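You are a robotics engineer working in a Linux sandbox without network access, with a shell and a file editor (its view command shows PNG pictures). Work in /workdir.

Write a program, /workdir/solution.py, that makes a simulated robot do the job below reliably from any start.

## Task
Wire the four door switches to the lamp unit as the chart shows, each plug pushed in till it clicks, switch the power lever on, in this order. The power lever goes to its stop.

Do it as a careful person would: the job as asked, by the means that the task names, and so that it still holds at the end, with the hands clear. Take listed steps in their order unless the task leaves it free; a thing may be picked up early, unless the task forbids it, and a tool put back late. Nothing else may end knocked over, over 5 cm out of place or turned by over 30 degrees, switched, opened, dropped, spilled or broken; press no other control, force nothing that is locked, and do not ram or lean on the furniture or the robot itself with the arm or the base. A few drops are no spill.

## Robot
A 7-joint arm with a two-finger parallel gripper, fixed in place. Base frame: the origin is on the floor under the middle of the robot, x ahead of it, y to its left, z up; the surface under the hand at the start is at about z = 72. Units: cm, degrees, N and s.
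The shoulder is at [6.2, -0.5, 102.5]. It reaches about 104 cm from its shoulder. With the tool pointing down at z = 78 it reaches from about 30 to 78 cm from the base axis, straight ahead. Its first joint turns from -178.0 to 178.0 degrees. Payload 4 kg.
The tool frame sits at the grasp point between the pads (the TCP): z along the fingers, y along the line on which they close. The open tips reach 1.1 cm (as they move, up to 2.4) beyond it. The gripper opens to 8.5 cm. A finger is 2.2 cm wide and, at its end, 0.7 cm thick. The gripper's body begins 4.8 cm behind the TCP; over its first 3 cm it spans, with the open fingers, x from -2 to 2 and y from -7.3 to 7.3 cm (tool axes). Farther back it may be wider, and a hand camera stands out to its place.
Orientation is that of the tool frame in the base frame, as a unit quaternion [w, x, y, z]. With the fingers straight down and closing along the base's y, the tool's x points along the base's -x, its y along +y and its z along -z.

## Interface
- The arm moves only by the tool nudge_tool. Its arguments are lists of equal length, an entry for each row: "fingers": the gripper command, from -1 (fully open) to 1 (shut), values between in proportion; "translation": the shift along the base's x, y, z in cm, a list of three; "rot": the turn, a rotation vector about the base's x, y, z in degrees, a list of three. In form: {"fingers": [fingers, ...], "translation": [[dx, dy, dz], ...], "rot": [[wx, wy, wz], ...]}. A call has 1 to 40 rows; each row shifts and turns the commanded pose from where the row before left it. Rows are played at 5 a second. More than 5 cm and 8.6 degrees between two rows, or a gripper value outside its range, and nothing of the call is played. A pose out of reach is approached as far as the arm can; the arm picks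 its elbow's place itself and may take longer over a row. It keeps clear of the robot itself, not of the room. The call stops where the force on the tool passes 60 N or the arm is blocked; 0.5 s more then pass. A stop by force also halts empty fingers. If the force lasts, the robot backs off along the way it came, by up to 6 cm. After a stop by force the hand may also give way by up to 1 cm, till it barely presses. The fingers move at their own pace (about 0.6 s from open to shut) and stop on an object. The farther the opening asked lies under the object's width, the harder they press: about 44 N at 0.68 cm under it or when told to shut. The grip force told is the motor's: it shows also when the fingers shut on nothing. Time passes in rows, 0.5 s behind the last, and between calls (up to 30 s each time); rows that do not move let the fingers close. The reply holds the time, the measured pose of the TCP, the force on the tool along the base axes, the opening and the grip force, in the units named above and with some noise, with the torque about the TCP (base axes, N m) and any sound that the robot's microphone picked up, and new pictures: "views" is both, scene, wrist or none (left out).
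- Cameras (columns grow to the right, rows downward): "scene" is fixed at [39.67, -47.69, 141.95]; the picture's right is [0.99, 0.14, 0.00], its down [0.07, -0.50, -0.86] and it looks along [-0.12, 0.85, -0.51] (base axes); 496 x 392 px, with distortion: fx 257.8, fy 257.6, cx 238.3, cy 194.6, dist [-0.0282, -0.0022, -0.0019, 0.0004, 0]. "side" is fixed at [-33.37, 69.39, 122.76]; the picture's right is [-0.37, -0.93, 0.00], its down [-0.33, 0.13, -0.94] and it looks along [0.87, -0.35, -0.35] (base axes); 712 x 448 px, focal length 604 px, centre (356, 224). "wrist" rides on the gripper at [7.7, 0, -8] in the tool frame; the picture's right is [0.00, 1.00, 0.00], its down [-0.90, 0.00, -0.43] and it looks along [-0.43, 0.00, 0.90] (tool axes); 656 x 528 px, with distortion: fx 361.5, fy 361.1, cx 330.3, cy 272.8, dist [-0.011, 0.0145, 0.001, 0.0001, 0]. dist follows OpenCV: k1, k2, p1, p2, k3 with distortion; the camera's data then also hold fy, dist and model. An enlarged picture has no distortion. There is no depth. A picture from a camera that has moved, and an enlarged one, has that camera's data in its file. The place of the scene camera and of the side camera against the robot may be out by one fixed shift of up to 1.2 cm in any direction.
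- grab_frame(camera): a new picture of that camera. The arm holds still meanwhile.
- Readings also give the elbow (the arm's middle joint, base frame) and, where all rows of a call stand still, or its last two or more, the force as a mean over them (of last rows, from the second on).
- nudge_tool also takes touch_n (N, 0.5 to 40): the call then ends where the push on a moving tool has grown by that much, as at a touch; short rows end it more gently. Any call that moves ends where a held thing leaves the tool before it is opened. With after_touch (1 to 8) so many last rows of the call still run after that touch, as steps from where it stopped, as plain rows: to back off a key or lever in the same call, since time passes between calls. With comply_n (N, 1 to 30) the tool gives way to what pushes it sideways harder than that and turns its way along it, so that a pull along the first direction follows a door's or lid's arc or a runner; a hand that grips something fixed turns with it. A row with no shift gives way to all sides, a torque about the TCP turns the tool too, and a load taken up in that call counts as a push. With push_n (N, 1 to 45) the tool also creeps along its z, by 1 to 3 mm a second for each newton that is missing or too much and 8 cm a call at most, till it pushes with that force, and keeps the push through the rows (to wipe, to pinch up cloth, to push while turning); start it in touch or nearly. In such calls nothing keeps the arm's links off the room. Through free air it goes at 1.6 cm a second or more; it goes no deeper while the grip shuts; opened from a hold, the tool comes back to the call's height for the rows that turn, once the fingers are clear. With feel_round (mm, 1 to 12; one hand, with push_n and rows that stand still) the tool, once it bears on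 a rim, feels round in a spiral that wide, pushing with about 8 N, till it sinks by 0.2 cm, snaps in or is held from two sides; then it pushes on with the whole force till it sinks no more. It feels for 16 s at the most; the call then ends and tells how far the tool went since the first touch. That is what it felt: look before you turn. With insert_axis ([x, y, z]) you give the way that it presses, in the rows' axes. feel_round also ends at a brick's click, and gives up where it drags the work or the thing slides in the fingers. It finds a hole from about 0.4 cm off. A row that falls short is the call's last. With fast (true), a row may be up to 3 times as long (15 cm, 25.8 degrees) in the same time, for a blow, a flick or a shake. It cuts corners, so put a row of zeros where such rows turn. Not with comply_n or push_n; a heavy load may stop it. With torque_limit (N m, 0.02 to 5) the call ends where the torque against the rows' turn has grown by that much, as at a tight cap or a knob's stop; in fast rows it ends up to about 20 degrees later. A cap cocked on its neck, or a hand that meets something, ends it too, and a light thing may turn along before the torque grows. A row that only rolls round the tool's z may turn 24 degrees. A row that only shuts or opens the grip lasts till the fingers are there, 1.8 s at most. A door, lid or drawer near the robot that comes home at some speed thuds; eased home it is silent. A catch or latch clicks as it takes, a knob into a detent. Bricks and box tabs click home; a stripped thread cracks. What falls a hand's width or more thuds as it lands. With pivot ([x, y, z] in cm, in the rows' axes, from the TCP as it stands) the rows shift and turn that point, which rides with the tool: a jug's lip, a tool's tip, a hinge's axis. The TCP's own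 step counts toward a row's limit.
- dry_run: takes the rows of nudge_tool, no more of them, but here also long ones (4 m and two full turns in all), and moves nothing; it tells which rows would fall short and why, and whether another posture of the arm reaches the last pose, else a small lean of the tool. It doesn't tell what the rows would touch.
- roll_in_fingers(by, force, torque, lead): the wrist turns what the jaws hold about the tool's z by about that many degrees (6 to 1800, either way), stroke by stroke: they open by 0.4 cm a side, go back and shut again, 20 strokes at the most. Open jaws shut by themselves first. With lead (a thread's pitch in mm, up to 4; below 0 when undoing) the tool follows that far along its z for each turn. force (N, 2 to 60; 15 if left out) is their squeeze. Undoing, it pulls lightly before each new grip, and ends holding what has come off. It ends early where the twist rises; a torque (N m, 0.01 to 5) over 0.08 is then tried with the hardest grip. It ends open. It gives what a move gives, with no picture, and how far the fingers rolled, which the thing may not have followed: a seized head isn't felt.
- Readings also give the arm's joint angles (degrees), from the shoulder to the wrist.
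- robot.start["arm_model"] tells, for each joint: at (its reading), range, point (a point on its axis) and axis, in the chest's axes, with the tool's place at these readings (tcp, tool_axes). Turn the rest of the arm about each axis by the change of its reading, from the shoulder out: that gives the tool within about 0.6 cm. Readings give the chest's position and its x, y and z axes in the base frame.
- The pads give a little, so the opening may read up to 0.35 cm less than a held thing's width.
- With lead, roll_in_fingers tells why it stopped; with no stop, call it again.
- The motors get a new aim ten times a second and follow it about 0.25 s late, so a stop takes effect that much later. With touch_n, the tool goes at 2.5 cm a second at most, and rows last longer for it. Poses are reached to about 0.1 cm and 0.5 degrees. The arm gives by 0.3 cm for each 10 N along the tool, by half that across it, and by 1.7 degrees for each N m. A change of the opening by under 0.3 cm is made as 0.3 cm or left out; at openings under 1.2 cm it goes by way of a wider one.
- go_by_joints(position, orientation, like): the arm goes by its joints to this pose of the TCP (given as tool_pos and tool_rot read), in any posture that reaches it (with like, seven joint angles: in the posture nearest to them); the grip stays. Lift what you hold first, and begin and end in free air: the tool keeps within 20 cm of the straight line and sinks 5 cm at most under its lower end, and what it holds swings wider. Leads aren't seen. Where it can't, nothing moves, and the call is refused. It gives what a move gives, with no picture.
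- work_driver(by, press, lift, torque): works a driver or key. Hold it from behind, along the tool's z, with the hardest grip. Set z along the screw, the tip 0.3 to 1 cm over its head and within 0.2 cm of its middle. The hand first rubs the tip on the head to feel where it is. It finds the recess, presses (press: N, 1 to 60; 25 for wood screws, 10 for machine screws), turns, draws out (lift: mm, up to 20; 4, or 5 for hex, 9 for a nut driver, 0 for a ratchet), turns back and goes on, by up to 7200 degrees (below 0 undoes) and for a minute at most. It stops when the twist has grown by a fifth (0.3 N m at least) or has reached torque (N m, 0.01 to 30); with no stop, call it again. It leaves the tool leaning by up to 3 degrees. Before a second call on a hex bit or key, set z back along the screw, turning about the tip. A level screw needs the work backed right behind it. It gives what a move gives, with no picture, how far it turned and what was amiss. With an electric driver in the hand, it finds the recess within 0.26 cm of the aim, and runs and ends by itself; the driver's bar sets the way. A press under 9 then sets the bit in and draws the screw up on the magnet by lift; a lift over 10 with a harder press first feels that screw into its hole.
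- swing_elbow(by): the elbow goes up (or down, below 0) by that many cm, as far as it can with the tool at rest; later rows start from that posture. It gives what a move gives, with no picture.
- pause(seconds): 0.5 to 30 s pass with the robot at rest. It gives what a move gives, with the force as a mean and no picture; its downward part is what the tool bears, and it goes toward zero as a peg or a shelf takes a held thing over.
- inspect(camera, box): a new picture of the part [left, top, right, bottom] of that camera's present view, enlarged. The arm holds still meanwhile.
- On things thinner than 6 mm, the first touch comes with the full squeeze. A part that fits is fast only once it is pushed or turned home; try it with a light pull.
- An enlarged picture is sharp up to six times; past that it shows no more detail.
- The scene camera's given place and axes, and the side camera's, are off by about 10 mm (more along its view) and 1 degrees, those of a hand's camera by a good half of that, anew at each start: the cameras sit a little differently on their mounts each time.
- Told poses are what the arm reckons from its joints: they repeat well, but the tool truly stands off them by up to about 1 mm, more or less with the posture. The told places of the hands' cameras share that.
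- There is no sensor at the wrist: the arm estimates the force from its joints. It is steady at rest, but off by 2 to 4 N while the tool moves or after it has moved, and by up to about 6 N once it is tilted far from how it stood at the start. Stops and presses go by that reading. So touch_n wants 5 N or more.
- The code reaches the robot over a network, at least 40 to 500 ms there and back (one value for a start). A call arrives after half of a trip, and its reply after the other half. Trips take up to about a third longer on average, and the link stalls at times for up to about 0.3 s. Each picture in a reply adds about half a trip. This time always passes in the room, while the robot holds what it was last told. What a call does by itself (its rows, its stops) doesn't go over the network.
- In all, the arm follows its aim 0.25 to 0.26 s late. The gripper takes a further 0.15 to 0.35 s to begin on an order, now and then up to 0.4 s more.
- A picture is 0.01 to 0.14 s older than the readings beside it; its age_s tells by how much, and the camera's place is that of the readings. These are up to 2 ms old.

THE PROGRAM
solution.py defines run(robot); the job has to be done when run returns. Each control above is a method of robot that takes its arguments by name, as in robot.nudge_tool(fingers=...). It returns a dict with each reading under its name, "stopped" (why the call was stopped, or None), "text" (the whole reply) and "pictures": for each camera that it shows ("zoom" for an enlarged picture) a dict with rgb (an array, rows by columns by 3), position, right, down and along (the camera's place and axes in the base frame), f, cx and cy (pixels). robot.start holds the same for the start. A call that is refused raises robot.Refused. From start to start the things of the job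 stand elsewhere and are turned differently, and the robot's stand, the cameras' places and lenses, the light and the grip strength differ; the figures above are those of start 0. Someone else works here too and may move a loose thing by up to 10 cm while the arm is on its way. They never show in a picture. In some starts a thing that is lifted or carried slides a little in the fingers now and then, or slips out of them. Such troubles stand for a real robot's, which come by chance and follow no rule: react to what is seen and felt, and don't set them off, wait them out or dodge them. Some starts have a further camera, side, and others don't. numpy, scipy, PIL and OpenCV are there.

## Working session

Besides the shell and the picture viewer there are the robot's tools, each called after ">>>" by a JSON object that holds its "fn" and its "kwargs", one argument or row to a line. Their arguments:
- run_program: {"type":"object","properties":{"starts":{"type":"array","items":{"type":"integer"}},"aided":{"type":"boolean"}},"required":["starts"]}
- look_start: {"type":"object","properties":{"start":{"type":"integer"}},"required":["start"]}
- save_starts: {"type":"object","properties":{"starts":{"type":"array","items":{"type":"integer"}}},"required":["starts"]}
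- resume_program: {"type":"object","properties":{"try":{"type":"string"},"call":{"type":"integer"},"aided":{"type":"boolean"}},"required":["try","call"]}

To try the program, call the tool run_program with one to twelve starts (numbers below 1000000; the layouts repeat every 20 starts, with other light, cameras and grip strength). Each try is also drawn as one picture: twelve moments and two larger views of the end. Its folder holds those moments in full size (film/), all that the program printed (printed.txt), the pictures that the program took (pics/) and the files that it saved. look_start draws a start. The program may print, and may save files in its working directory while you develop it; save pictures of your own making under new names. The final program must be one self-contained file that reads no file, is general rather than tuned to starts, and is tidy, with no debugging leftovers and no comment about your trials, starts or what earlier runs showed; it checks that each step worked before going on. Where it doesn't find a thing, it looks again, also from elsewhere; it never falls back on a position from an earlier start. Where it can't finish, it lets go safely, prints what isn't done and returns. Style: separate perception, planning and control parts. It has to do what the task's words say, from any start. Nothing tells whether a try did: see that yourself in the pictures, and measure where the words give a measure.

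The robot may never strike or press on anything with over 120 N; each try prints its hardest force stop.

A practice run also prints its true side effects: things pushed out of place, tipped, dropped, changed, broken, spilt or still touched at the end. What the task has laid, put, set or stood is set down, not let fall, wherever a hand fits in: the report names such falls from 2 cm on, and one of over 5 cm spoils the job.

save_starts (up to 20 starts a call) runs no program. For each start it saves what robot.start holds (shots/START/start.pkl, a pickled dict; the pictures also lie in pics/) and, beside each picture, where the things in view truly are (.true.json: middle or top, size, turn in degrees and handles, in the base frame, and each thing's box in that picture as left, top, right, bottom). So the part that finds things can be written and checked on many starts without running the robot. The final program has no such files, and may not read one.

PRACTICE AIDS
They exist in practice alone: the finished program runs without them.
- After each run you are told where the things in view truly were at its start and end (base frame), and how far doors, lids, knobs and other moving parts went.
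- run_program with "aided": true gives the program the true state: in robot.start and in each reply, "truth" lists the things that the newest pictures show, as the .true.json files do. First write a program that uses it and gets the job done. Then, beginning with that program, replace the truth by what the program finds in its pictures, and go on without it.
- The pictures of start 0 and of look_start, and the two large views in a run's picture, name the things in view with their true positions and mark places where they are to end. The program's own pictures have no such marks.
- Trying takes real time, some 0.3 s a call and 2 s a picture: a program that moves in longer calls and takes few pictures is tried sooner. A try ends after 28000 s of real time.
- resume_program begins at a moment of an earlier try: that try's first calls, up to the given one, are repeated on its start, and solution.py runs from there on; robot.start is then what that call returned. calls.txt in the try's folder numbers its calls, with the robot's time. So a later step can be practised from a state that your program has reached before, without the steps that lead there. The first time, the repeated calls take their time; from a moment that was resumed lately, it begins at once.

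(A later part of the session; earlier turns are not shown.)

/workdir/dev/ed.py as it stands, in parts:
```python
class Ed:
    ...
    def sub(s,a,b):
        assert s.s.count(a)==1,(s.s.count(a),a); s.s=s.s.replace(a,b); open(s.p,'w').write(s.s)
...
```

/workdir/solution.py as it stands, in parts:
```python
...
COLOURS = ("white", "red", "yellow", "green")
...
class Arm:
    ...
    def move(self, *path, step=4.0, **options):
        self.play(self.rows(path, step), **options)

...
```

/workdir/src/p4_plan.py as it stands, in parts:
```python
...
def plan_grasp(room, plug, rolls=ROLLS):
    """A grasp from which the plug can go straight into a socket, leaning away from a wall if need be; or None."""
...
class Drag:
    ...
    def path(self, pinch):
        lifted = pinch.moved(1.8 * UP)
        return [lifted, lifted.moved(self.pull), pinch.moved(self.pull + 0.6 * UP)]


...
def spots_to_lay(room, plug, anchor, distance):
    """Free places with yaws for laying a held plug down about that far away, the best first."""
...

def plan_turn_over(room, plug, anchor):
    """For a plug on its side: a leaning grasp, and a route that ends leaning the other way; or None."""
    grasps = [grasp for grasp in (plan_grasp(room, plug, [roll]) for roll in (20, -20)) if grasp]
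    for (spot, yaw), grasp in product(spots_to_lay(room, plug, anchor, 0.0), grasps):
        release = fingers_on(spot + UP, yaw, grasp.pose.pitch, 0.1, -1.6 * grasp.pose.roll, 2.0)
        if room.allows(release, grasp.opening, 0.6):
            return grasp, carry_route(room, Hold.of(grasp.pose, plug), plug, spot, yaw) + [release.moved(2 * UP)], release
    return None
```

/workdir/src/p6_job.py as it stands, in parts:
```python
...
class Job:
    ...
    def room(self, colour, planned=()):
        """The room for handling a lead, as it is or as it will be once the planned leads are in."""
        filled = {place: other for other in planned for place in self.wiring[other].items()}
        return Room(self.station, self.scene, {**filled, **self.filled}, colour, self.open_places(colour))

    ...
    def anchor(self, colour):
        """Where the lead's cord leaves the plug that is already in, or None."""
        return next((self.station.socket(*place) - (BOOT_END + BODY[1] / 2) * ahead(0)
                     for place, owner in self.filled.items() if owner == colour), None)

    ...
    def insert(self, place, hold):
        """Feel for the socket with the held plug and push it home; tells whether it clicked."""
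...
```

```bash
cd /workdir && cat src/p5_arm.py src/p6_job.py
```

```text
# ======================================================================================
# Control: the arm
# ======================================================================================

OPEN, SHUT = 8.5, 0.0


class Arm:
    """Moves the tool through poses of the bench frame and takes its pictures."""

    def __init__(self, robot):
        self.robot, self.station = robot, None
        self.reading = robot.start
        self.opening = OPEN
        self.last_shot = self.shot()
        self.joints = Joints(robot.start)
        self.popped = False             # whether a plug was heard to come out of its socket

    @property
    def tool_rot(self):
        return Rot.from_quat(np.roll(self.reading["tool_rot"], -1))

    @property
    def pose(self):
        frame = self.station.frame
        yaw, roll, pitch = (frame.rot.inv() * self.tool_rot * FINGERS_DOWN.inv()).as_euler("ZYX", degrees=True)
        return Pose(frame.inner(self.reading["tool_pos"]), yaw, pitch, roll)

    @property
    def width(self):
        return self.reading["grip_width"]

    @property
    def force(self):
        return self.station.frame.rot.inv().apply(self.reading.get("mean force", self.reading["ft_force"]))

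    @property
    def stopped(self):
        return bool(self.reading["stopped"])

    def heard(self, sound):
        return any(sound in line for line in self.reading["text"].splitlines() if line.startswith("heard"))

    def is_at(self, pose, within=0.5):
        return norm(self.pose.pos - pose.pos) < within and (pose.rot * self.pose.rot.inv()).magnitude() < 0.05

    def shot(self, picture=None):
        picture = self.reading["pictures"]["wrist"] if picture is None else picture
        return Shot(picture, np.array(self.reading["tool_pos"], float), self.tool_rot, self.width)

    def rows(self, path, step, turn=7.2):
        """Rows of (shift, turn) in the base frame that lead from the present pose through the path."""
        way, to_base = way_through(self.pose, path, step, turn), self.station.frame.rot
        return [(to_base.apply(b.pos - a.pos), to_base.apply((b.rot * a.rot.inv()).as_rotvec(degrees=True)))
                for a, b in zip(way, way[1:])]

    def play(self, rows, **options):
        for first in range(0, len(rows), 40):
            shifts, turns = np.transpose(rows[first:first + 40], (1, 0, 2)).tolist()
            self.reading = self.robot.nudge_tool(fingers=[1 - 2 * self.opening / OPEN] * len(shifts),
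                                                 translation=shifts, rot=turns, **options)
            self.popped |= self.heard("pop")
            if self.stopped or "out of reach" in self.reading["text"]:
                break

    def move(self, *path, step=4.0, **options):
        self.play(self.rows(path, step), **options)

    def shift(self, by, step, **options):
        """Shift the commanded pose, whatever load the tool is under."""
        count = int(norm(by) / step) + 1
        self.play([(self.station.frame.rot.apply(by) / count, np.zeros(3))] * count, **options)

    def push(self, way, length, force):
        """Push along a way until the force has grown by that much, and ease off; tells whether it clicked."""
        start = self.pose.pos
        self.shift(length * way, 0.15, touch_n=force)
        clicked = self.heard("snap")
        unspent = length - (self.pose.pos - start) @ way
        if not self.stopped and unspent > 0.6:
            self.shift((0.4 - unspent) * way, 0.3)
        return clicked

    def rest(self, rows=1, **options):
        self.play([(np.zeros(3), np.zeros(3))] * rows, **options)

    def settle(self, pose):
        """Close in on a pose. The corrections are damped, as the joints overshoot on tiny steps."""
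        self.move(pose, step=1.0)
        for _ in range(2):
            if not self.is_at(pose, 0.06):
                self.play([(0.6 * shift, 0.6 * turn) for shift, turn in self.rows([pose], 1.0)])

    def grip(self, opening):
        self.opening = opening
        self.rest(3)

    def look(self):
        self.rest(views="wrist")
        self.last_shot = self.shot()
        return View(self.last_shot, self.station)

    def look_closely(self, point_in_tool, zoom):
        """An enlarged view around a point that rides with the tool."""
        shot = self.last_shot
        view = View(shot, self.station)
        pixel = view.project(self.station.frame.inner(shot.tool_pos + shot.tool_rot.apply(point_in_tool)))
        half = view.size / zoom / 2
        pixel = np.clip(pixel, half, view.size - half)
        reply = self.robot.inspect(camera="wrist", box=[int(edge) for edge in (*(pixel - half), *(pixel + half))])
        return View(self.shot(reply["pictures"]["zoom"]), self.station)

    def can_follow(self, path):
        """Whether the robot says that it can go over to the path and along it from its present posture."""
        path = path[::1 + len(path) // 26] + path[-1:]
        shifts, turns = np.transpose(self.rows(overhead(self.pose, path[0]) + path, 99.0, 90.0), (1, 0, 2)).tolist()
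        try:
            return "would fall short" not in self.robot.dry_run(fingers=[0] * len(shifts), translation=shifts, rot=turns)
        except self.robot.Refused:
            return True

    def prepare(self, path):
        """Change the arm's posture if its joints could not follow the path; tells whether they can now."""
        def leeway(postures, start):
            return self.joints.leeway(postures, frame, way_through(start, overhead(start, path[0]) + path, 5.0, 15.0))

        frame, angles = self.station.frame, np.array([self.reading["joint angles"]], float)
        present = leeway(angles, self.pose)[0] if self.can_follow(path) else -np.inf
        if present > 10:
            return True
        home = Pose(vec(frame.inner(SHOULDER)[0], self.station.edge + 8, 36))
        postures = self.joints.postures(frame, home)
        room = leeway(postures, home)
        merit = np.minimum(room, 30) - 0.03 * norm(postures - angles)
        better = [postures[index] for index in np.argsort(-merit) if room[index] > max(present + 4, 0)]
        if better:
            self.move(self.pose.at_height(max(self.pose.pos[2], TRAVEL_Z)), step=3.0)
            self.move(home)
        taken = []
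        for posture in better[:40]:
            if len(taken) < 3 and all(norm(posture - other) > 60 for other in taken) and self.take_posture(home, posture):
                if self.can_follow(path):
                    return True
                taken.append(posture)
        return self.can_follow(path)

    def take_posture(self, pose, angles):
        frame = self.station.frame
        try:
            self.reading = self.robot.go_by_joints(
                position=frame.outer(pose.pos).tolist(), like=angles.tolist(),
                orientation=np.roll((frame.rot * pose.rot).as_quat(), 1).tolist())
        except self.robot.Refused:
            return False
        return True

    def travel(self, goal, opening=OPEN, then=()):
        """Take the empty hand up, over and down to a pose, ready for the path to follow; tells whether it is."""
        if not self.prepare([goal, *then]) and then:
            return False
        raised, *rest = overhead(self.pose, goal)
        if not self.is_at(raised):
            self.move(raised, step=3.0)
        self.opening = opening
        self.move(*rest)
        return self.is_at(goal)


# ======================================================================================
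# Control: the job
# ======================================================================================

class Job:
    AIMS = ((0, 0), (0, 0.25), (0.25, -0.1), (-0.25, -0.1))     # sideways and up, to find a hole

    def __init__(self, robot):
        self.arm = Arm(robot)
        self.scene = None
        self.wiring = None
        self.filled = {}                # (box, index) -> colour
        self.last_seen = {}             # colour -> where its loose plugs last lay
        self.switched_on = False

    @property
    def station(self):
        return self.arm.station

    def room(self, colour, planned=()):
        """The room for handling a lead, as it is or as it will be once the planned leads are in."""
        filled = {place: other for other in planned for place in self.wiring[other].items()}
        return Room(self.station, self.scene, {**filled, **self.filled}, colour, self.open_places(colour))

    def view_from(self, pose):
        self.arm.travel(pose)
        return self.arm.look()

    def open_places(self, colour):
        return [place for place in self.wiring[colour].items() if place not in self.filled]

    # ---- finding out where things are

    def find_station(self):
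        start = self.arm.robot.start
        frame = find_bench([self.arm.last_shot] + [self.arm.shot(picture) for picture in start["pictures"].values()])
        if frame is None:
            raise GiveUp("the bench was not found")
        self.arm.station = Station(frame)
        boxes = {}
        for x, y, z in ((0, 8, 36), (0, 14, 28), (-18, 10, 32), (18, 10, 32), (-32, 6, 36), (32, 6, 36)):
            boxes.update(find_boxes(self.view_from(Pose(vec(x, y, z)))))
            if len(boxes) == 2:
                self.arm.station = centred_on_lamp(Station(frame, boxes))
                return
        raise GiveUp("the lamp unit and the door switches were not found")

    def measure_sockets(self):
        """Calibrate on the sockets; returns the writing over each of them."""
        survey = self.arm.last_shot
        for _ in range(2):
            shots = [self.view_from(pose).shot for pose in calibration_poses(self.station)]
            self.arm.station, misfit = calibrate(self.station, shots + [survey])
            if misfit < 0.08:
                names = sorted(self.station.boxes, key=lambda name: self.station.boxes[name].origin[0])
                return {name: socket_labels(View(shot, self.station), name) for name, shot in zip(names, shots)}
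        raise GiveUp("the sockets could not be measured")

    def read_wiring(self, labels):
        middle = np.mean(self.station.row_span())
        for shift, distance in ((0, 52), (-12, 54), (12, 54), (0, 44), (-24, 54), (24, 54)):
            view = self.view_from(looking_at(self.station, vec(middle + shift, 34, 16), distance, 0, 40))
            self.wiring = read_chart(view, labels)
            if self.wiring:
                return
        raise GiveUp("the chart could not be read")

    def overview(self, target):
        self.scene.add(self.view_from(looking_at(self.station, target, 34, 0, -10)))

    def survey_table(self):
        self.scene = Scene.empty(self.station)
        for target in overview_targets(self.station)[:4]:
            self.overview(target)
        self.note_plugs()

    def note_plugs(self):
        self.last_seen.update({colour: np.mean([plug.pos for plug in plugs[:2]], 0)
                               for colour, plugs in self.scene.plugs.items() if plugs})

    def loose_plugs(self, colour):
        """The plugs of that colour on the table, leaving out what is really a plug in its socket."""
        def in_socket(plug):
            sockets = [self.station.socket(*place) for place, owner in self.filled.items() if owner == colour]
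            return any(norm(np.cross(socket - 1.3 * vec(0, 1) - view.pos, plug.pos - view.pos))
                       < 1.5 * norm(plug.pos - view.pos) for socket in sockets for view in self.scene.views)

        plugs = [plug for plug in self.scene.plugs[colour] if not in_socket(plug)]
        return plugs[:len(self.open_places(colour))]

    def search(self, colour):
        """Look afresh for the lead's loose plugs, from one place after another until all are seen."""
        self.scene = self.scene.renewed()
        near = self.last_seen.get(colour, np.zeros(3))
        for target in sorted(overview_targets(self.station), key=lambda target: norm(target - near)):
            self.overview(target)
            plugs = self.loose_plugs(colour)
            if len(plugs) == len(self.open_places(colour)) and plugs[-1].match > 0.5:
                break
        self.note_plugs()
        return plugs

    # ---- handling a lead

    def lower_onto(self, pose):
        """Bring the fingertips down to a pose, gently for the last part; tells how far above it they stopped."""
        self.arm.move(pose.moved(6 * UP), step=3.0)
        self.arm.move(pose.moved(1.6 * UP), step=1.0, touch_n=12)
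        if not self.arm.stopped:
            self.arm.move(pose, step=0.25, touch_n=7)
        return self.arm.pose.pos[2] - pose.pos[2]

    def let_go(self, opening):
        self.arm.grip(opening)
        self.arm.move(self.arm.pose.at_height(TRAVEL_Z), step=2.0)

    def pick(self, room, plug, grasp, path):
        """Grip a lying plug after a close look, ready for the path to follow. Returns the hold, or None."""
        arm, pitch, roll = self.arm, grasp.pose.pitch, grasp.pose.roll
        if not arm.travel(grasp.pose.at_height(TRAVEL_Z), grasp.opening, [grasp.pose, *path]):
            return None
        view = arm.look()
        seen = refine_plug(view, room.colour, plug)
        if seen.match < 0.6 or norm(seen.pos - plug.pos) > 1.2:
            return None
        grasp = grasp_of(seen, pitch, roll, grasp.opening)
        if between_fingers(view, room.colour, grasp.pose, grasp.opening):
            grasp = grasp_of(seen, pitch, roll, grasp.opening, tip_height=0.5 - abs(roll) / 80)
        if room.clearance(grasp.pose, grasp.opening) < 0.1:
            return None
        if self.lower_onto(grasp.pose) < 0.5:
            if arm.stopped:
                arm.shift(0.15 * UP, 0.2)
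            arm.grip(SHUT)
            if BODY[2] - 0.15 < arm.width < BODY[0] + 0.25:
                return Hold.of(arm.pose, seen)
        self.let_go(grasp.opening)
        return None

    @property
    def holding(self):
        return self.arm.width > BODY[2] - 0.3

    def carry(self, route):
        """Tells whether the held plug came all the way. Where its cord snags, the hand gives way."""
        arm = self.arm
        arm.move(*route, step=2.0, touch_n=14)
        if arm.stopped:
            nearest = np.argmin([norm(pose.pos - arm.pose.pos) for pose in route])
            arm.move(route[max(nearest - 1, 0)], step=1.0, touch_n=14)
        return arm.is_at(route[-1])

    def checked_hold(self, room, hold, place):
        """The hold as a close look shows it, or None if the plug cannot go into the socket from it."""
        pose = self.arm.pose
        seen = self.holding and held_plug(self.arm.look_closely(hold.offset, 2.6), room.colour, hold.plug_at(pose))
        if not seen:
            return None
        hold = Hold.of(pose, seen)
        home = before_socket(self.station, place, hold, -NOSE[1])
        return hold if reach_margin(self.station, home) > -1 and room.clearance(home, BODY[0]) > 0.05 else None

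    def anchor(self, colour):
        """Where the lead's cord leaves the plug that is already in, or None."""
        return next((self.station.socket(*place) - (BOOT_END + BODY[1] / 2) * ahead(0)
                     for place, owner in self.filled.items() if owner == colour), None)

    def put_down(self, colour, hold):
        arm = self.arm
        plug = hold.plug_at(arm.pose)
        if self.holding:
            low = hold.pose_for(plug.pos * FLAT + BODY[2] / 2 * UP, plug.yaw, min(plug.pitch, 0) / 2, upright=True)
            arm.move(low.moved(1.5 * UP), step=1.0, touch_n=12)
            arm.move(low, step=0.3, touch_n=7)
        self.let_go(3.0)
        self.last_seen[colour] = plug.pos

    def lay_aside(self, room, hold, aim, distance):
        """Lay the held plug down about that far away, where it will be easy to pick up in the aim's room."""
        if self.holding:
            plug = hold.plug_at(self.arm.pose)
            spot = spots_to_lay(aim, plug, self.anchor(room.colour), distance)[0]
            self.carry(carry_route(room, hold, plug, *spot))
        self.put_down(room.colour, hold)

    def turn_over(self, room, hold):
        """Tip a plug that has been gripped on its side onto its flat face."""
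        arm = self.arm
        plug = lying(hold.plug_at(arm.pose).pos, arm.pose.yaw)
        plan = plan_turn_over(room, plug, self.anchor(room.colour))
        if plan is None:
            self.lay_aside(room, hold, room, 6.0)
            return
        grasp, route, release = plan
        self.let_go(grasp.opening)
        hold = self.pick(room, plug, grasp, route + [release])
        if hold is not None and self.carry(route):
            arm.move(release, step=0.25, touch_n=7)
            arm.grip(grasp.opening)
            arm.move(arm.pose.moved(arm.pose.rot.apply(-3 * UP)), step=0.5)
            self.let_go(grasp.opening)
            self.last_seen[room.colour] = release.pos
        elif hold is not None:
            self.put_down(room.colour, hold)

    def insert(self, place, hold):
        """Feel for the socket with the held plug and push it home; tells whether it clicked."""
        arm, yaw = self.arm, self.station.boxes[place[0]].yaw
        for sideways, up in self.AIMS:
            ready = before_socket(self.station, place, hold, 0.5).moved(sideways * ahead(yaw - 90) + up * UP)
            arm.settle(ready)
            arm.shift(2.2 * ahead(yaw), 0.12, touch_n=11)
            entered = (arm.pose.pos - ready.pos) @ ahead(yaw) > 0.83
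            if arm.heard("snap") or (entered and self.holding and arm.push(ahead(yaw), 4.0, 32)):
                return True
            arm.shift(-((arm.pose.pos - ready.pos) @ ahead(yaw) + 0.2) * ahead(yaw), 0.2)
            if not self.holding:
                break
        return False

    def press_from_behind(self, place):
        """Push on the back of a plug that is part way in, the fingers astride its boot; tells whether it clicked."""
        arm, socket, yaw = self.arm, self.station.socket(*place), self.station.boxes[place[0]].yaw
        behind = fingers_on(socket - (NOSE_TIP + BODY[1] / 2 + 1.1) * ahead(yaw), yaw, 5, SOCKET_Z - 0.9)
        if not arm.travel(behind.at_height(TRAVEL_Z), 2.6, [behind]):
            return False
        self.lower_onto(behind)
        arm.grip(1.0)
        arm.shift(1.5 * ahead(yaw), 0.15, touch_n=8)
        clicked = arm.heard("snap") or arm.push(ahead(yaw), 4.5, 38)
        arm.shift(-0.4 * ahead(yaw), 0.2)
        self.let_go(2.6)
        return clicked

    def plug_in(self, room, plug, place, grasp):
        """Pick a plug up and push it home; tells whether it clicked in."""
        arm, hold = self.arm, Hold.of(grasp.pose, plug)
        route = route_to_socket(room, hold, plug, place)
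        hold = self.pick(room, plug, grasp, route + approach_to(self.station, place, hold, route[-1]))
        if hold is None:
            return False
        if arm.width < BODY[0] - 0.09:
            self.turn_over(room, hold)
            return False
        route = route_to_socket(room, hold, hold.plug_at(arm.pose), place)
        for _ in range(2):
            checked = self.carry(route) and self.checked_hold(room, hold, place)
            if not checked:
                break
            hold, approach = checked, approach_to(self.station, place, checked, arm.pose)
            arm.move(*approach, step=1.0, touch_n=14)
            clicked = self.insert(place, hold)
            if clicked or not self.holding:
                self.let_go(2.8)
                self.filled[place] = room.colour
                return clicked
            route = [*approach[::-1], route[-1]]
        self.lay_aside(room, hold, room, 4.0)
        return False

    def move_aside(self, room, aim, plug, grasp):
        """Pick a plug up and lay it down where it suits the aim's room, drawing the rest of its lead along."""
        spot = spots_to_lay(aim, plug, None, 15.0)[0]
        hold = self.pick(room, plug, grasp, carry_route(room, Hold.of(grasp.pose, plug), plug, *spot))
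        if hold is not None:
            self.lay_aside(room, hold, aim, 15.0)

    def drag(self, room, drag):
        """Pinch the cord, pull it along just over the table and let it go."""
        arm, pose = self.arm, plan_pinch(room, drag.point, drag.yaw)
        if not arm.travel(pose.at_height(TRAVEL_Z), PINCH_OPENING, [pose, *drag.path(pose)]):
            return
        view = arm.look()
        found = locate_cord(view, room.colour, drag.point, drag.yaw)
        pose = found and plan_pinch(room, *found)
        if not pose or between_fingers(view, room.colour, pose, PINCH_OPENING):
            return
        arm.move(pose.at_height(TRAVEL_Z))
        if self.lower_onto(pose.moved(-0.2 * UP)) < 0.7:
            arm.shift(0.12 * UP, 0.2)
            arm.grip(SHUT)
            if 0.08 < arm.width < 0.6:
                arm.move(*drag.path(arm.pose), step=1.2)
        self.let_go(PINCH_OPENING)

    def free(self, colour, plug, plugs, tried, planned=()):
        """Pull on the cord so that the plug comes to lie where it can be picked up."""
        partner = next((other for other in plugs if other is not plug), None)
        self.overview(plug.along(-8) * FLAT)
        room, aim = self.room(colour), self.room(colour, planned)
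        cord = trace_cord(self.scene.cord(colour), self.scene.sheet, plug.along(-BOOT_END), plug.yaw + 180)
        drag = plan_drag(room, aim, plug, cord, partner, self.anchor(colour), tried)
        if drag is not None:
            tried.append(drag.point)
            self.drag(room, drag)
            self.last_seen[colour] = plug.pos + drag.pull / 2

    def make_way(self, colour, planned):
        """Bring a lead's plugs out from where the planned leads will hang over them."""
        tried, plugs = [], self.loose_plugs(colour)
        for attempt in range(4):
            room, aim = self.room(colour), self.room(colour, planned)
            awkward = [plug for plug in plugs if aim.in_the_way(plug)]
            if not awkward:
                return
            grasps = ((plug, plan_grasp(room, plug)) for plug in awkward + (plugs if attempt == 0 else []))
            movable = next(((plug, grasp) for plug, grasp in grasps if grasp), None)
            if movable:
                self.move_aside(room, aim, *movable)
            else:
                self.free(colour, awkward[0], plugs, tried, planned)
            plugs = self.search(colour)

    def wire(self, colour):
        tried, failures = [], []
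        for _ in range(10):
            if self.arm.popped:
                self.check_sockets()
            places = self.open_places(colour)
            if not places:
                return
            plugs = self.search(colour)
            if not plugs:
                return
            room = self.room(colour)
            options = [(plug, place, plan_grasp(room, plug))
                       for plug, place in choices(plugs, places, self.station, len(room.wired_by_others) > 2)]
            plug, place, grasp = next((option for option in options if option[2]), options[0])
            if grasp is None or sum(norm(plug.pos - failure) < 1.0 for failure in failures) > 1:
                self.free(colour, plug, plugs, tried)
                failures = []
            elif self.plug_in(room, plug, place, grasp):
                slack = self.last_seen[colour] - self.station.socket(*place)
                self.last_seen[colour] = self.station.socket(*place) + slack * min(1.0, CORD_LENGTH / norm(slack))
            elif place in self.filled:
                self.check_sockets()
            else:
                failures.append(plug.pos)

    def check_sockets(self):
        """Look at every plug that should be in, press home those that stand out and strike off those that are gone."""
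        self.arm.popped = False
        for name, box in self.station.boxes.items():
            doubtful = [place for place in self.filled if place[0] == name]
            for turn, pitch in ((0, -10), (30, 0), (-30, 0)):
                if not doubtful:
                    break
                view = self.view_from(looking_at(self.station, box.outer(vec(0, -2, SOCKET_Z)), 24, box.yaw + turn, pitch))
                for place in list(doubtful):
                    depth, showing = seated_depth(view, self.filled[place], self.station.socket(*place), box.yaw)
                    if showing > 0.45 and (depth < 0.3 or (depth < 1.1 and self.press_from_behind(place))):
                        doubtful.remove(place)
            for place in doubtful:
                self.last_seen[self.filled.pop(place)] = self.station.socket(*place)

    # ---- the lever

    def switch_on(self):
        arm = self.arm
        start = Pose(LEVER_PIVOT + vec(-3.4, 0, 4.0))
        for _ in range(3):
            arm.travel(start.at_height(TRAVEL_Z), SHUT, [start, start.moved(vec(3.3, 0))])
            arm.move(start, step=0.5, touch_n=7)
            arm.shift(vec(3.3, 0), 0.1, touch_n=9)
            arm.shift(vec(-1.0, 0), 0.3)
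            lean = lever_lean(self.view_from(looking_at(self.station, LEVER_PIVOT + 2.3 * UP, 22, 0, -15)))
            if lean is not None and lean > 0.5:
                self.switched_on = True
                return

    def unwired(self):
        return [colour for colour in COLOURS if self.wiring is None or self.open_places(colour)]

    def run(self):
        self.find_station()
        self.read_wiring(self.measure_sockets())
        self.survey_table()
        order = wiring_order(self.wiring, self.scene, self.station)
        for rank, colour in enumerate(order[1:], 1):
            self.make_way(colour, order[:rank])
        for _ in range(3):
            for colour in order:
                self.wire(colour)
            self.check_sockets()
            if not self.unwired():
                self.switch_on()
                return


def run(robot):
    job = Job(robot)
    try:
        job.run()
    except GiveUp as reason:
        print("Stopped:", reason)
    for colour in job.unwired():
        print(f"Not done: the {colour} lead is not plugged in at both ends.")
    if not job.switched_on:
        print("Not done: the power is not switched on.")
```

```bash
cd /workdir && cat dev/build.sh dev/exp.py dev/summ.py dev/pics.py; cat dev/var.json; ls dev; ls runs/021_start44 | head -20
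```

```text
#!/bin/bash
cd /workdir; cat src/p*.py > solution.py; [ "$1" = final ] || cat dev/debug.py >> solution.py; [ -f "dev/$1.py" ] && cat dev/$1.py >> solution.py; python3 -c "import ast;ast.parse(open('solution.py').read())"; wc -l solution.py
job.last_seen['white']=vec(3,-12)
job.wire('white')
import sys,re
# compact summary: the traced calls only, one short line each; stops and sounds appended
for run in sys.argv[1:]:
    print('#####',run); line=''; n=t=''; probes=0
    for l in open(f'/workdir/runs/{run}/log.txt'):
        l=l.rstrip()
        m=re.match(r"  (\d+) t([\d.]+)",l)
        if m:
            n,t=m[1],m[2]; probes+="'touch_n': 11" in l
            for k,s in (('pop','POP'),('out of reach','REACH'),('thud','THUD'),('passed 60','F60'),('blocked','BLOCK'),('left the','LEFT')):
                if k in l: line+=f' {s}@{n}'
            if 'go_by' in l: line+=f' J@{n}'
            continue
        if l.startswith('Traceback') or l.startswith('  File') or 'Error' in l: print(l); continue
        if not l or l[0] not in '>=!': continue
        l=re.sub(r'\| true.*','',l); l=re.sub(r'\s+',' ',l); l=re.sub(r'(\d\.\d)\d',r'\1',l).replace('[ ','[').replace(' ]',']')
        w=l.split()
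        if l[0]=='!' : line+=' '+l
        elif w[1] in('search',): print(line); line=f'{n} t{float(t):.0f} '+' '.join(w[1:]).replace('Plug','').replace(' p0.0 r0','').replace(' 0.6]',']')
        elif l[0]=='>' and w[1] in('plug_in',): line+=' '+w[2]+' IN'+''.join(re.findall(r'\[(door|lamp), (\d)\]',l)[0])
        elif l[0]=='>' and w[1] in('drag',): line+=' '+' '.join(w[2:])
        elif l[0]=='>' and w[1] in('lay_aside','turn_over','put_down','move_aside'): line+=f' {w[1]}@{n}'
        elif l[0]=='=' and w[2:] and w[2] in('None','False') and w[1] not in('move_aside','lay_aside','turn_over','put_down','drag','between_fingers','check_sockets'): line+=f' {w[1]}:NO@{n}'
        elif l[0]=='=' and w[1]=='plug_in': line+=' OK'
        elif l[0]=='=' and w[1] in('check_sockets','press_from_behind','nose_is_held') or w[1:3]==['between_fingers','True']: line+=f' {w[1]}@{n}'
        elif w[1]=='plan_grasp' and not ' r0)' in l: line+=' roll'+re.search(r' r(\S+)\)',l)[1]
        elif w[1]=='held_plug' and max(abs(float(re.search(' '+k+r'(\S+)',l[12:])[1])) for k in 'pr')>3: line+=' held'+re.search(r' (p\S+ r\S+)',l[12:])[1].replace(' ','')
        if w[1]=='insert' and probes>1: line+=f' probes{probes}'
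        if w[1]!='push': probes=0
    print(line)
import pickle,cv2,numpy as np,sys
run=sys.argv[1]; ns=[int(a) for a in sys.argv[2:]]; ims=[]
for n in ns:
    o=pickle.load(open(f'/workdir/runs/{run}/c{n:03d}.pkl','rb'))[0]; p=o['pictures']; im=cv2.resize((p.get('wrist') or p.get('zoom'))['rgb'][...,::-1].copy(),(492,396),interpolation=cv2.INTER_AREA)
    cv2.putText(im,str(n),(5,20),0,.7,(0,0,255),2); ims.append(im)
k=3 if len(ims)>4 else 2
while len(ims)%k: ims.append(ims[0]*0)
cv2.imwrite('/tmp/a.png',np.vstack([np.hstack(ims[i:i+k]) for i in range(0,len(ims),k)]))
{"run":"019_start44","n":124,"filled":[["white",["door",2]]]}
a.png
b.png
build.sh
debug.py
e1.py
e2.py
e3.py
ed.py
exp.py
g1.py
g2.py
geo.py
head.py
held.pkl
held.py
kin.py
lay.py
lib.py
m0.png
m1.png
m2.png
m3.png
m4.png
mont.py
pics.py
push.py
replay.py
show.py
sts.pkl
summ.py
t1.py
t10.py
t11.py
t2.py
t3.py
t4.py
t5.py
t6.py
t7.py
t8.py
t9.py
truth.py
var.json
x0.npy
c001.pkl
c003.pkl
c005.pkl
c016.pkl
c028.pkl
c030.pkl
c041.pkl
c053.pkl
c055.pkl
c066.pkl
c078.pkl
c080.pkl
c085.pkl
c096.pkl
c098.pkl
c109.pkl
c121.pkl
c123.pkl
c131.pkl
c143.pkl
```

```bash
cd /workdir && sed -n "/^ \+3 /,/^ \+29 /p" runs/021_start44/log.txt | sed 's/ q[-0-9 ]*//; s/  */ /g' | cut -c1-200
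```

```text
 3 t297.4 nudge1 [ 4.43 -10.8 23.54] y-0 p-10.0 r0 F[1 1 1] w8.51 g0{'views': 'wrist'} 
= search [Plug([ 2.66 -12.29 0.65] y-104 p0.0 r0 m0.90)] | true w[-19.98 -1.48 4.07] -0/89h1.4 w[ 3.28 -13.57 0.67] -0/90h1.6
= plan_grasp Grasp(Pose([ 1.88 -12.09 2.71] y-104 p10 r0) o3.0) | true w[-19.98 -1.48 4.07] -0/89h1.4 w[ 3.28 -13.57 0.67] -0/90h1.6
> plug_in white Plug([ 2.66 -12.29 0.65] y-104 p0.0 r0 m0.90) [lamp, 0] Grasp(Pose([ 1.88 -12.09 2.71] y-104 p10 r0) o3.0)
 4 t303.0 nudge16 [ 1.88 -12.03 14.91] y-104 p10.3 r-0 F[2 1 1] w3.0 g0
 5 t304.1 nudge1 [ 1.88 -12.03 14.94] y-104 p10.3 r-0 F[2 1 1] w3.0 g0{'views': 'wrist'} 
= refine_plug Plug([ 2.95 -12.64 0.65] y-104 p0.0 r0 m0.90) | true w[-19.98 -1.48 4.07] -0/89h1.4 w[ 3.28 -13.57 0.67] -0/90h1.6
= between_fingers False | true w[-19.98 -1.48 4.07] -0/89h1.4 w[ 3.28 -13.57 0.67] -0/90h1.6
 6 t305.8 nudge3 [ 2.16 -12.52 8.69] y-104 p10.1 r0 F[1 1 0] w3.0 g0
 7 t308.4 nudge5 [ 2.16 -12.41 4.27] y-104 p9.8 r-0 F[ 2 -1 2] w3.0 g0{'touch_n': 12} 
 8 t310.7 nudge7 [ 2.13 -12.39 2.77] y-104 p10.2 r-0 F[ 1 -1 2] w3.0 g0{'touch_n': 7} 
= lower_onto 0.06 
 9 t312.5 nudge3 [ 2.13 -12.39 2.79] y-104 p10.2 r-0 F[ 1 -1 2] w1.31 g44
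= pick Hold([-0.46 -0. 2.26] p10.2 r-0) | true w[-19.98 -1.48 4.07] -0/89h1.4 w[ 2.78 -13.1 0.67] -71/89h1.7
> turn_over white Hold([-0.46 -0. 2.26] p10.2 r-0)
= plan_grasp Grasp(Pose([ 1.92 -13.17 3.09] y-104 p10 r20) o2.3) | true w[-19.98 -1.48 4.07] -0/89h1.4 w[ 2.78 -13.1 0.67] -71/89h1.7
= plan_grasp Grasp(Pose([ 2.32 -11.61 3.09] y-104 p10 r-20) o2.3) | true w[-19.98 -1.48 4.07] -0/89h1.4 w[ 2.78 -13.1 0.67] -71/89h1.7
= plan_turn_over [Grasp(Pose([ 1.92 -13.17 3.09] y-104 p10 r20) o2.3), [Pose([ 1.29 -15.62 6.07] y-104 p10 r0), Pose([ 1.76 -14.2 6.07] y-104 p10 r0), Pose([ 2.23 -12.79 6.07] y-104 p10 r0), Pose([ 2.
 10 t314.5 nudge3 [ 2.14 -12.39 2.79] y-104 p10.2 r-0 F[ 1 -1 1] w2.28 g0
 11 t316.8 nudge7 [ 2.12 -12.38 15.04] y-104 p10.2 r0 F[ 1 -1 -2] w2.28 g0
 12 t318.4 nudge1 [ 2.15 -12.38 14.96] y-104 p10.2 r-0 F[ 1 -1 -1] w2.28 g0
 13 t322.2 nudge15 [ 4.31 -10.5 35.99] y0 p0.1 r0 F[0 0 0] w2.28 g0
 14 t339.1 go_by0 [ 4.28 -10.43 36. ] y0 p0.0 r0 F[0 0 0] w2.28 g0
 15 t343.5 nudge16 [ 1.95 -13.2 15.02] y-104 p10.1 r20 F[ 2 -1 0] w2.28 g0
 16 t344.5 nudge1 [ 1.92 -13.21 15.01] y-104 p10.1 r20 F[ 2 -2 0] w2.28 g0{'views': 'wrist'} 
= refine_plug Plug([ 2.96 -12.74 0.65] y-103 p0.0 r0 m0.91) | true w[-19.98 -1.48 4.07] -0/89h1.4 w[ 3.3 -13.43 0.67] 2/90h1.6
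= between_fingers False | true w[-19.98 -1.48 4.07] -0/89h1.4 w[ 3.3 -13.43 0.67] 2/90h1.6
 17 t346.1 nudge2 [ 1.93 -13.39 9.08] y-103 p9.8 r20 F[ 2 -1 1] w2.28 g0
 18 t348.8 nudge5 [ 1.93 -13.36 4.66] y-103 p10.0 r20 F[ 2 -1 1] w2.28 g0{'touch_n': 12} 
 19 t351.0 nudge7 [ 1.98 -13.35 3.14] y-103 p10.0 r20 F[ 0 -1 1] w2.28 g0{'touch_n': 7} 
= lower_onto 0.05 
 20 t353.0 nudge3 [ 1.95 -13.23 3.32] y-103 p9.9 r20 F[1 0 2] w1.41 g44
= pick Hold([-0.39 -0. 2.86] p9.9 r20) | true w[-19.98 -1.48 4.07] -0/89h1.4 w[ 2.7 -12.69 0.77] -104/90h1.7
> carry [Pose([ 1.29 -15.62 6.07] y-104 p10 r0), Pose([ 1.76 -14.2 6.07] y-104 p10 r0), Pose([ 2.23 -12.79 6.07] y-104 p10 r0), Pose([ 2.23 -12.79 6.07] y-104 p10 r0)]
 21 t358.1 nudge11 [ 2.9 -11.67 4.97] y-104 p9.7 r-32 F[1 0 1] w1.41 g44{'touch_n': 14} 
= carry True 
 22 t360.5 nudge8 [ 3.06 -11.6 3.19] y-104 p10.1 r-32 F[1 1 2] w1.41 g44{'touch_n': 7} 
 23 t362.3 nudge3 [ 3.05 -11.59 3.22] y-105 p10.5 r-32 F[1 1 1] w2.32 g0
 24 t364.6 nudge7 [ 2.81 -9.95 5.73] y-105 p10.5 r-32 F[ 3 -1 0] w2.32 g0
 25 t366.0 nudge3 [ 2.89 -9.88 5.74] y-105 p10.5 r-32 F[ 3 -1 0] w2.32 g0
 26 t367.8 nudge5 [ 2.86 -9.94 15. ] y-105 p10.5 r-32 F[ 2 0 -1] w2.32 g0
= turn_over None | true w[-19.98 -1.48 4.07] -0/89h1.4 w[ 3.32 -14.42 0.67] -9/90h1.6
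= plug_in False | true w[-19.98 -1.48 4.07] -0/89h1.4 w[ 3.32 -14.42 0.67] -9/90h1.6
 27 t372.4 nudge17 [ 4.39 -10.85 23.46] y0 p-10.0 r0 F[1 0 0] w8.51 g0
 28 t373.4 nudge1 [ 4.4 -10.85 23.47] y0 p-10.1 r-0 F[1 0 0] w8.51 g0{'views': 'wrist'} 
= search [Plug([ 2.81 -13.49 0.65] y-104 p0.0 r0 m0.91)] | true w[-19.98 -1.48 4.07] -0/89h1.4 w[ 3.32 -14.42 0.67] -9/90h1.6
= plan_grasp Grasp(Pose([ 2.03 -13.29 2.71] y-104 p10 r0) o3.0) | true w[-19.98 -1.48 4.07] -0/89h1.4 w[ 3.32 -14.42 0.67] -9/90h1.6
> plug_in white Plug([ 2.81 -13.49 0.65] y-104 p0.0 r0 m0.91) [lamp, 0] Grasp(Pose([ 2.03 -13.29 2.71] y-104 p10 r0) o3.0)
 29 t378.7 nudge16 [ 1.99 -13.27 15.14] y-104 p10.1 r-0 F[ 2 -1 1] w2.96 g0
```

```bash
cd /workdir && cat dev/ed.py dev/e3.py dev/debug.py | head -150; python3 dev/pics.py 021_start44 3 5 16 28
```

```text
class Ed:
    def __init__(s,p): s.p='/workdir/'+p; s.s=open(s.p).read()
    def sub(s,a,b):
        assert s.s.count(a)==1,(s.s.count(a),a); s.s=s.s.replace(a,b); open(s.p,'w').write(s.s)
    def between(s,a,b,new):
        i=s.s.index(a); j=s.s.index(b,i) if b else len(s.s); s.s=s.s[:i]+new+s.s[j:]; open(s.p,'w').write(s.s)
import json as _js
def _run(robot):
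    V=_js.load(open('/workdir/dev/var.json'))
    W={'green':{'door':0,'lamp':1},'red':{'door':1,'lamp':3},'white':{'door':2,'lamp':0},'yellow':{'door':3,'lamp':2}}
    job=_resume(robot,V['run'],V['n'],{tuple(p):c for c,*ps in V.get('filled',[]) for p in ps}); arm=job.arm
    exec(open('/workdir/dev/exp.py').read(),{**globals(),**locals()})


# ---------------- development logging ----------------
import pickle as _pk, time as _time, traceback as _tb
np.set_printoptions(suppress=True,precision=2,linewidth=200)
_KNOWN=('t:','tool_pos','tool_rot','ft_force','moment','grip_w','grasp_f','joint angles','elbow','joints allow','chest','mean force','stops so')
class _D: n=0; job=None; truth=None; log=None
def _L(*a): print(*a,file=_D.log,flush=True)
def _tp(c=None):
    st=_D.job.station; out=''
    for t in _D.truth or []:
        if t['name'].endswith('plug') and (c is None or t['name'].startswith(c)):
            yaw=wrap(t['yaw']-st.frame.yaw); p=st.frame.inner(t['centre'])-0.6*ahead(yaw); out+=f" {t['name'][0]}{p} {yaw:.0f}/{t['tilt']}h{t['foot_top_z'][1]-t['foot_top_z'][0]:.1f}"
    return out
def _ST(st): return st and dict(frame=(st.frame.origin,st.frame.yaw),boxes={k:(b.origin,b.yaw) for k,b in st.boxes.items()},edge=st.edge,mount=st.mount)
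class _Rec:
    def __init__(s,r): s.r=r; s.start=r.start; s.Refused=r.Refused
    def __getattr__(s,name):
        f=getattr(s.r,name)
        def call(**kw):
            try: o=f(**kw)
            except s.Refused as e: _L('  REFUSED',name,e); raise
            if name=='dry_run':
                if 'would fall short' in o: _L('! DRY',o['text'][18:70].replace(' ','_'))
                return o
            _D.n+=1
            if o.get('truth'): _D.truth=o['truth']
            arm=_D.job.arm
            if o.get('pictures'): _pk.dump((o,arm.reading['text'],{k:v for k,v in arm.reading.items() if k!='pictures'},_ST(arm.station)),open(f'c{_D.n:03d}.pkl','wb'))
            extra=[l[:60].replace('the force on the tool changed by as much as','TOUCH') for l in o['text'].split('\n') if not l.startswith(_KNOWN)] if name!='inspect' else ''
            opt={k:v for k,v in kw.items() if k in('touch_n','push_n','feel_round','views')}
            if 'tool_pos' in o and arm.station:
                old=arm.reading; arm.reading=o; p=arm.pose; F=arm.force; arm.reading=old
                _L(f"  {_D.n} t{o['t']} {name[:5]}{len(kw.get('fingers',[]))} {p.pos} y{p.yaw:.0f} p{p.pitch:.1f} r{p.roll:.0f} F{np.round(F).astype(int)} w{o['grip_width']} g{o['grasp_force']:.0f} q{' '.join(str(round(q)) for q in o['joint angles'])}",opt or '',extra or '')
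            else: _L('  ',_D.n,name,extra)
            return o
        return call
def _short(x):
    if isinstance(x,Plug): return f'Plug({x.pos} y{x.yaw:.0f} p{x.pitch:.1f} r{x.roll:.0f} m{x.match:.2f})'
    if isinstance(x,Pose): return f'Pose({x.pos} y{x.yaw:.0f} p{x.pitch:.0f} r{x.roll:.0f})'
    if isinstance(x,Grasp): return f'Grasp({_short(x.pose)} o{x.opening})'
    if isinstance(x,Hold): return f'Hold({x.offset} p{x.pitch:.1f} r{x.roll:.0f})'
    if isinstance(x,Room): return x.colour
    if isinstance(x,Drag): return f'Drag({x.point} y{x.yaw:.0f} by {x.pull})'
    if isinstance(x,(list,tuple)): return '['+', '.join(map(_short,x[:4]))+']'
    if isinstance(x,np.ndarray): return str(x) if x.size<5 else f'arr{x.shape}'
    if isinstance(x,(float,np.floating)): return f'{x:.2f}'
    if isinstance(x,(str,int,bool,type(None),np.bool_)): return str(x)
    return ''
def _trace(owner,name,before=False):
    f=owner[name] if isinstance(owner,dict) else getattr(owner,name)
    def g(*a,**k):
        if before: _L('>',name,*[_short(x) for x in a])
        r=f(*a,**k); c=next((getattr(x,'colour',x) for x in a if isinstance(x,Room) or isinstance(x,str) and x in COLOURS),None)
        _L('=',name,_short(r),('| true'+_tp(c)) if c and _D.truth else ''); return r
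    if isinstance(owner,dict): owner[name]=g
    else: setattr(owner,name,g)
for _n in ('search','checked_hold','insert','lower_onto','pick','press_from_behind','check_sockets'): _trace(Job,_n)
for _n in ('move_aside','plug_in','drag','put_down','lay_aside','turn_over','carry'): _trace(Job,_n,True)
for _n in ('plan_grasp','plan_drag','refine_plug','between_fingers','locate_cord','calibrate','seated_depth','lever_lean','held_plug','plan_turn_over'): _trace(globals(),_n)
_trace(Arm,'push')
_prep=Arm.prepare
def _p(s,path):
    r=_prep(s,path)
    if not r: _L('! NOPOSTURE')
    return r
Arm.prepare=_p
_init=Job.__init__
def _i(s,r): _D.job=s; _init(s,r)
Job.__init__=_i
_run=run
def run(robot):
    _D.log=open('log.txt','w'); t=_time.time()
    try: _run(_Rec(robot))
    except Exception: _L(_tb.format_exc()); raise
    finally: print('real',round(_time.time()-t),'cpu',round(_time.process_time()))

def _resume(robot,run,n,filled=None):
    d=_pk.load(open(f'/workdir/runs/{run}/c{n:03d}.pkl','rb')); st=d[3]
    robot.start=dict(robot.start); robot.start.setdefault('pictures',{}).setdefault('wrist',d[0]['pictures'].get('wrist'))
    job=Job(robot); job.arm.station=Station(Frame(*st['frame']),{k:Frame(*v) for k,v in st['boxes'].items()},st['edge'],st['mount'])
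    job.arm.opening=0 if robot.start['grasp_force']>5 else min(8.5,robot.start['grip_width']); job.arm.look()
    job.wiring={'green':{'door':0,'lamp':1},'red':{'door':1,'lamp':3},'white':{'door':2,'lamp':0},'yellow':{'door':3,'lamp':2}}
    job.scene=Scene.empty(job.station); job.filled=dict(filled or {}); return job
```

View /tmp/a.png

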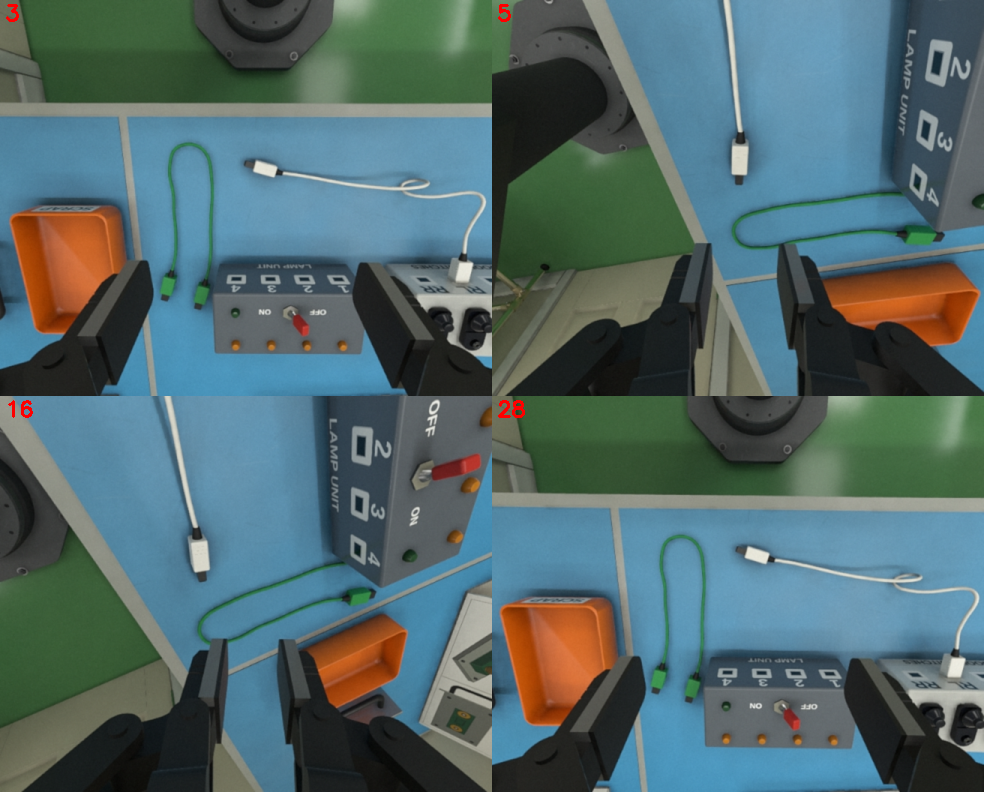

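```bash
cd /workdir && cat > /tmp/e.py <<'E'
import sys; sys.path.insert(0,'dev')
from ed import Ed
e=Ed('src/p4_plan.py')
e.sub('''def plan_turn_over(room, plug, anchor):
    """For a plug on its side: a leaning grasp, and a route that ends leaning the other way; or None."""
    grasps = [grasp for grasp in (plan_grasp(room, plug, [roll]) for roll in (20, -20)) if grasp]
    for (spot, yaw), grasp in product(spots_to_lay(room, plug, anchor, 0.0), grasps):
        release''','''def plan_turn_over(room, plug, anchor, side):
    """For a plug on its side: a grasp that leans to that side, and a route that ends leaning the other way; or None."""
    grasp = plan_grasp(room, plug, [20 * side])
    for spot, yaw in spots_to_lay(room, plug, anchor, 0.0) if grasp else []:
        release''')
e=Ed('src/p6_job.py')
e.sub('''        plan = plan_turn_over(room, plug, self.anchor(room.colour))
''','''        plan = plan_turn_over(room, plug, self.anchor(room.colour), self.tipping[room.colour])
''')
e.sub('''            arm.move(release, step=0.25, touch_n=7)
''','''            self.tipping[room.colour] *= -1
            arm.move(release, step=0.25, touch_n=7)
''')
e.sub('''        self.switched_on = False

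''','''        self.tipping = dict.fromkeys(COLOURS, -1)       # the way to tip a plug next: its cord lets it go only one
        self.switched_on = False

''')
E
python3 /tmp/e.py; dev/build.sh e3; sed -i 's/for _ in range(10):/for _ in range(3):/' solution.py
```

```text
2004 solution.py
```

>>> {"fn": "resume_program", "kwargs": {
  "try": "019_start44",
  "call": 124,
  "aided": true
}}

```text
start 44: the program ran to its end; ended at 470 s after 80 calls; force stops 0; side effects: none; picture: runs/022_start44/film.png
truly, at the start (base frame, cm): green test lead middle [45.4, 29.0, 72.2]; green plug middle [53.6, 38.0, 72.6], turned -62.0 degrees; green plug middle [55.8, 34.0, 72.6], turned -62.0 degrees; red test lead middle [29.9, 51.4, 72.2]; red plug middle [20.2, 56.6, 72.6], turned 67.0 degrees; red plug middle [22.0, 60.8, 72.6], turned 67.0 degrees; white test lead middle [30.3, 39.1, 72.2]; white plug middle [39.2, 31.2, 72.6], turned -143.0 degrees; white plug middle [35.6, 28.4, 72.6], turned -143.0 degrees; yellow test lead middle [16.8, 67.6, 72.2]; yellow plug middle [22.6, 78.1, 72.6], turned -40.0 degrees; yellow plug middle [26.1, 75.1, 72.6], turned -40.0 degrees; power lever middle [43.5, 44.5, 81.1], turned to -22.0 degrees (shut -22.0, open 22.0)
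truly, at the end (base frame, cm): green test lead middle [45.4, 29.0, 72.2]; green plug middle [53.6, 38.0, 72.6], turned -62.0 degrees; green plug middle [55.8, 34.0, 72.6], turned -62.0 degrees; red test lead middle [6.5, 55.7, 72.2]; red plug middle [11.4, 63.2, 72.7], turned -41.0 degrees; red plug middle [15.7, 65.8, 72.6], turned -29.0 degrees; white test lead middle [26.5, 44.4, 74.7]; white plug middle [27.8, 56.1, 76.2], turned -45.0 degrees; white plug middle [36.4, 31.3, 72.8], turned -37.0 degrees; yellow test lead middle [15.1, 69.4, 72.2]; yellow plug middle [22.6, 78.1, 72.6], turned -40.0 degrees; yellow plug middle [26.0, 75.0, 72.6], turned -52.0 degrees; power lever middle [43.5, 44.5, 81.1], turned to -22.0 degrees (shut -22.0, open 22.0); scrap tray middle [60.8, 24.0, 74.0], turned -45.0 degrees
truly, parts that move: power lever turns from -22 (shut) to 22 (open) degrees: -22 at the start, -22 to -22 on the way, -22 at the end
real 77 cpu 7
```

```bash
cd /workdir && python3 dev/summ.py 022_start44 | cut -c1-220; grep -n "true" runs/022_start44/log.txt | grep -E "pick|turn_over None" | sed 's/  */ /g' | cut -c1-170; python3 dev/pics.py 022_start44 $(ls runs/022_start44/c*.pkl | sed 's/.*c0*//; s/.pkl//' | tail -6)
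```

```text
##### 022_start44

3 t297 search [([2.6 -12.2] y-104 m0.9)] white INlamp0 turn_over@9 roll-20 J@14 plug_in:NO@26
28 t373 search [([2.9 -12.2] y-104 m0.8)] white INlamp0 turn_over@34 roll20 plug_in:NO@48
50 t424 search [([2.8 -13.6] y-104 m0.8)] white INlamp0 turn_over@56 roll-20 plug_in:NO@70
16:= pick Hold([-0.47 0. 2.21] p9.9 r-0) | true w[-19.98 -1.48 4.07] -0/89h1.4 w[ 3.94 -12.78 0.67] 102/90h1.6
34:= pick Hold([-0.4 0. 2.73] p10.1 r-20) | true w[-19.98 -1.48 4.07] -0/89h1.4 w[ 3.94 -12.86 0.77] 81/90h1.8
43:= turn_over None | true w[-19.98 -1.48 4.07] -0/89h1.4 w[ 3.61 -13.15 0.67] 5/90h1.6
59:= pick Hold([-0.44 -0. 2.26] p10.0 r-0) | true w[-19.98 -1.48 4.07] -0/89h1.4 w[ 3.01 -12.64 0.77] -67/88h1.9
74:= pick Hold([-0.39 -0. 2.82] p10.0 r20) | true w[-19.98 -1.48 4.07] -0/90h1.4 w[ 2.97 -12.28 0.67] -102/90h1.7
83:= turn_over None | true w[-19.98 -1.48 4.07] -0/90h1.4 w[ 3.18 -14.42 0.67] -9/90h1.6
99:= pick Hold([-0.43 -0. 2.17] p10.1 r0) | true w[-19.98 -1.48 4.07] -0/90h1.4 w[ 3.79 -14.13 0.67] 59/90h1.6
114:= pick Hold([-0.39 0. 2.86] p9.7 r-20) | true w[-19.98 -1.48 4.07] -0/90h1.4 w[ 4.01 -13.78 0.67] 81/90h1.7
123:= turn_over None | true w[-19.98 -1.48 4.07] -0/90h1.4 w[ 3.71 -12.93 0.67] 8/90h1.6
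```

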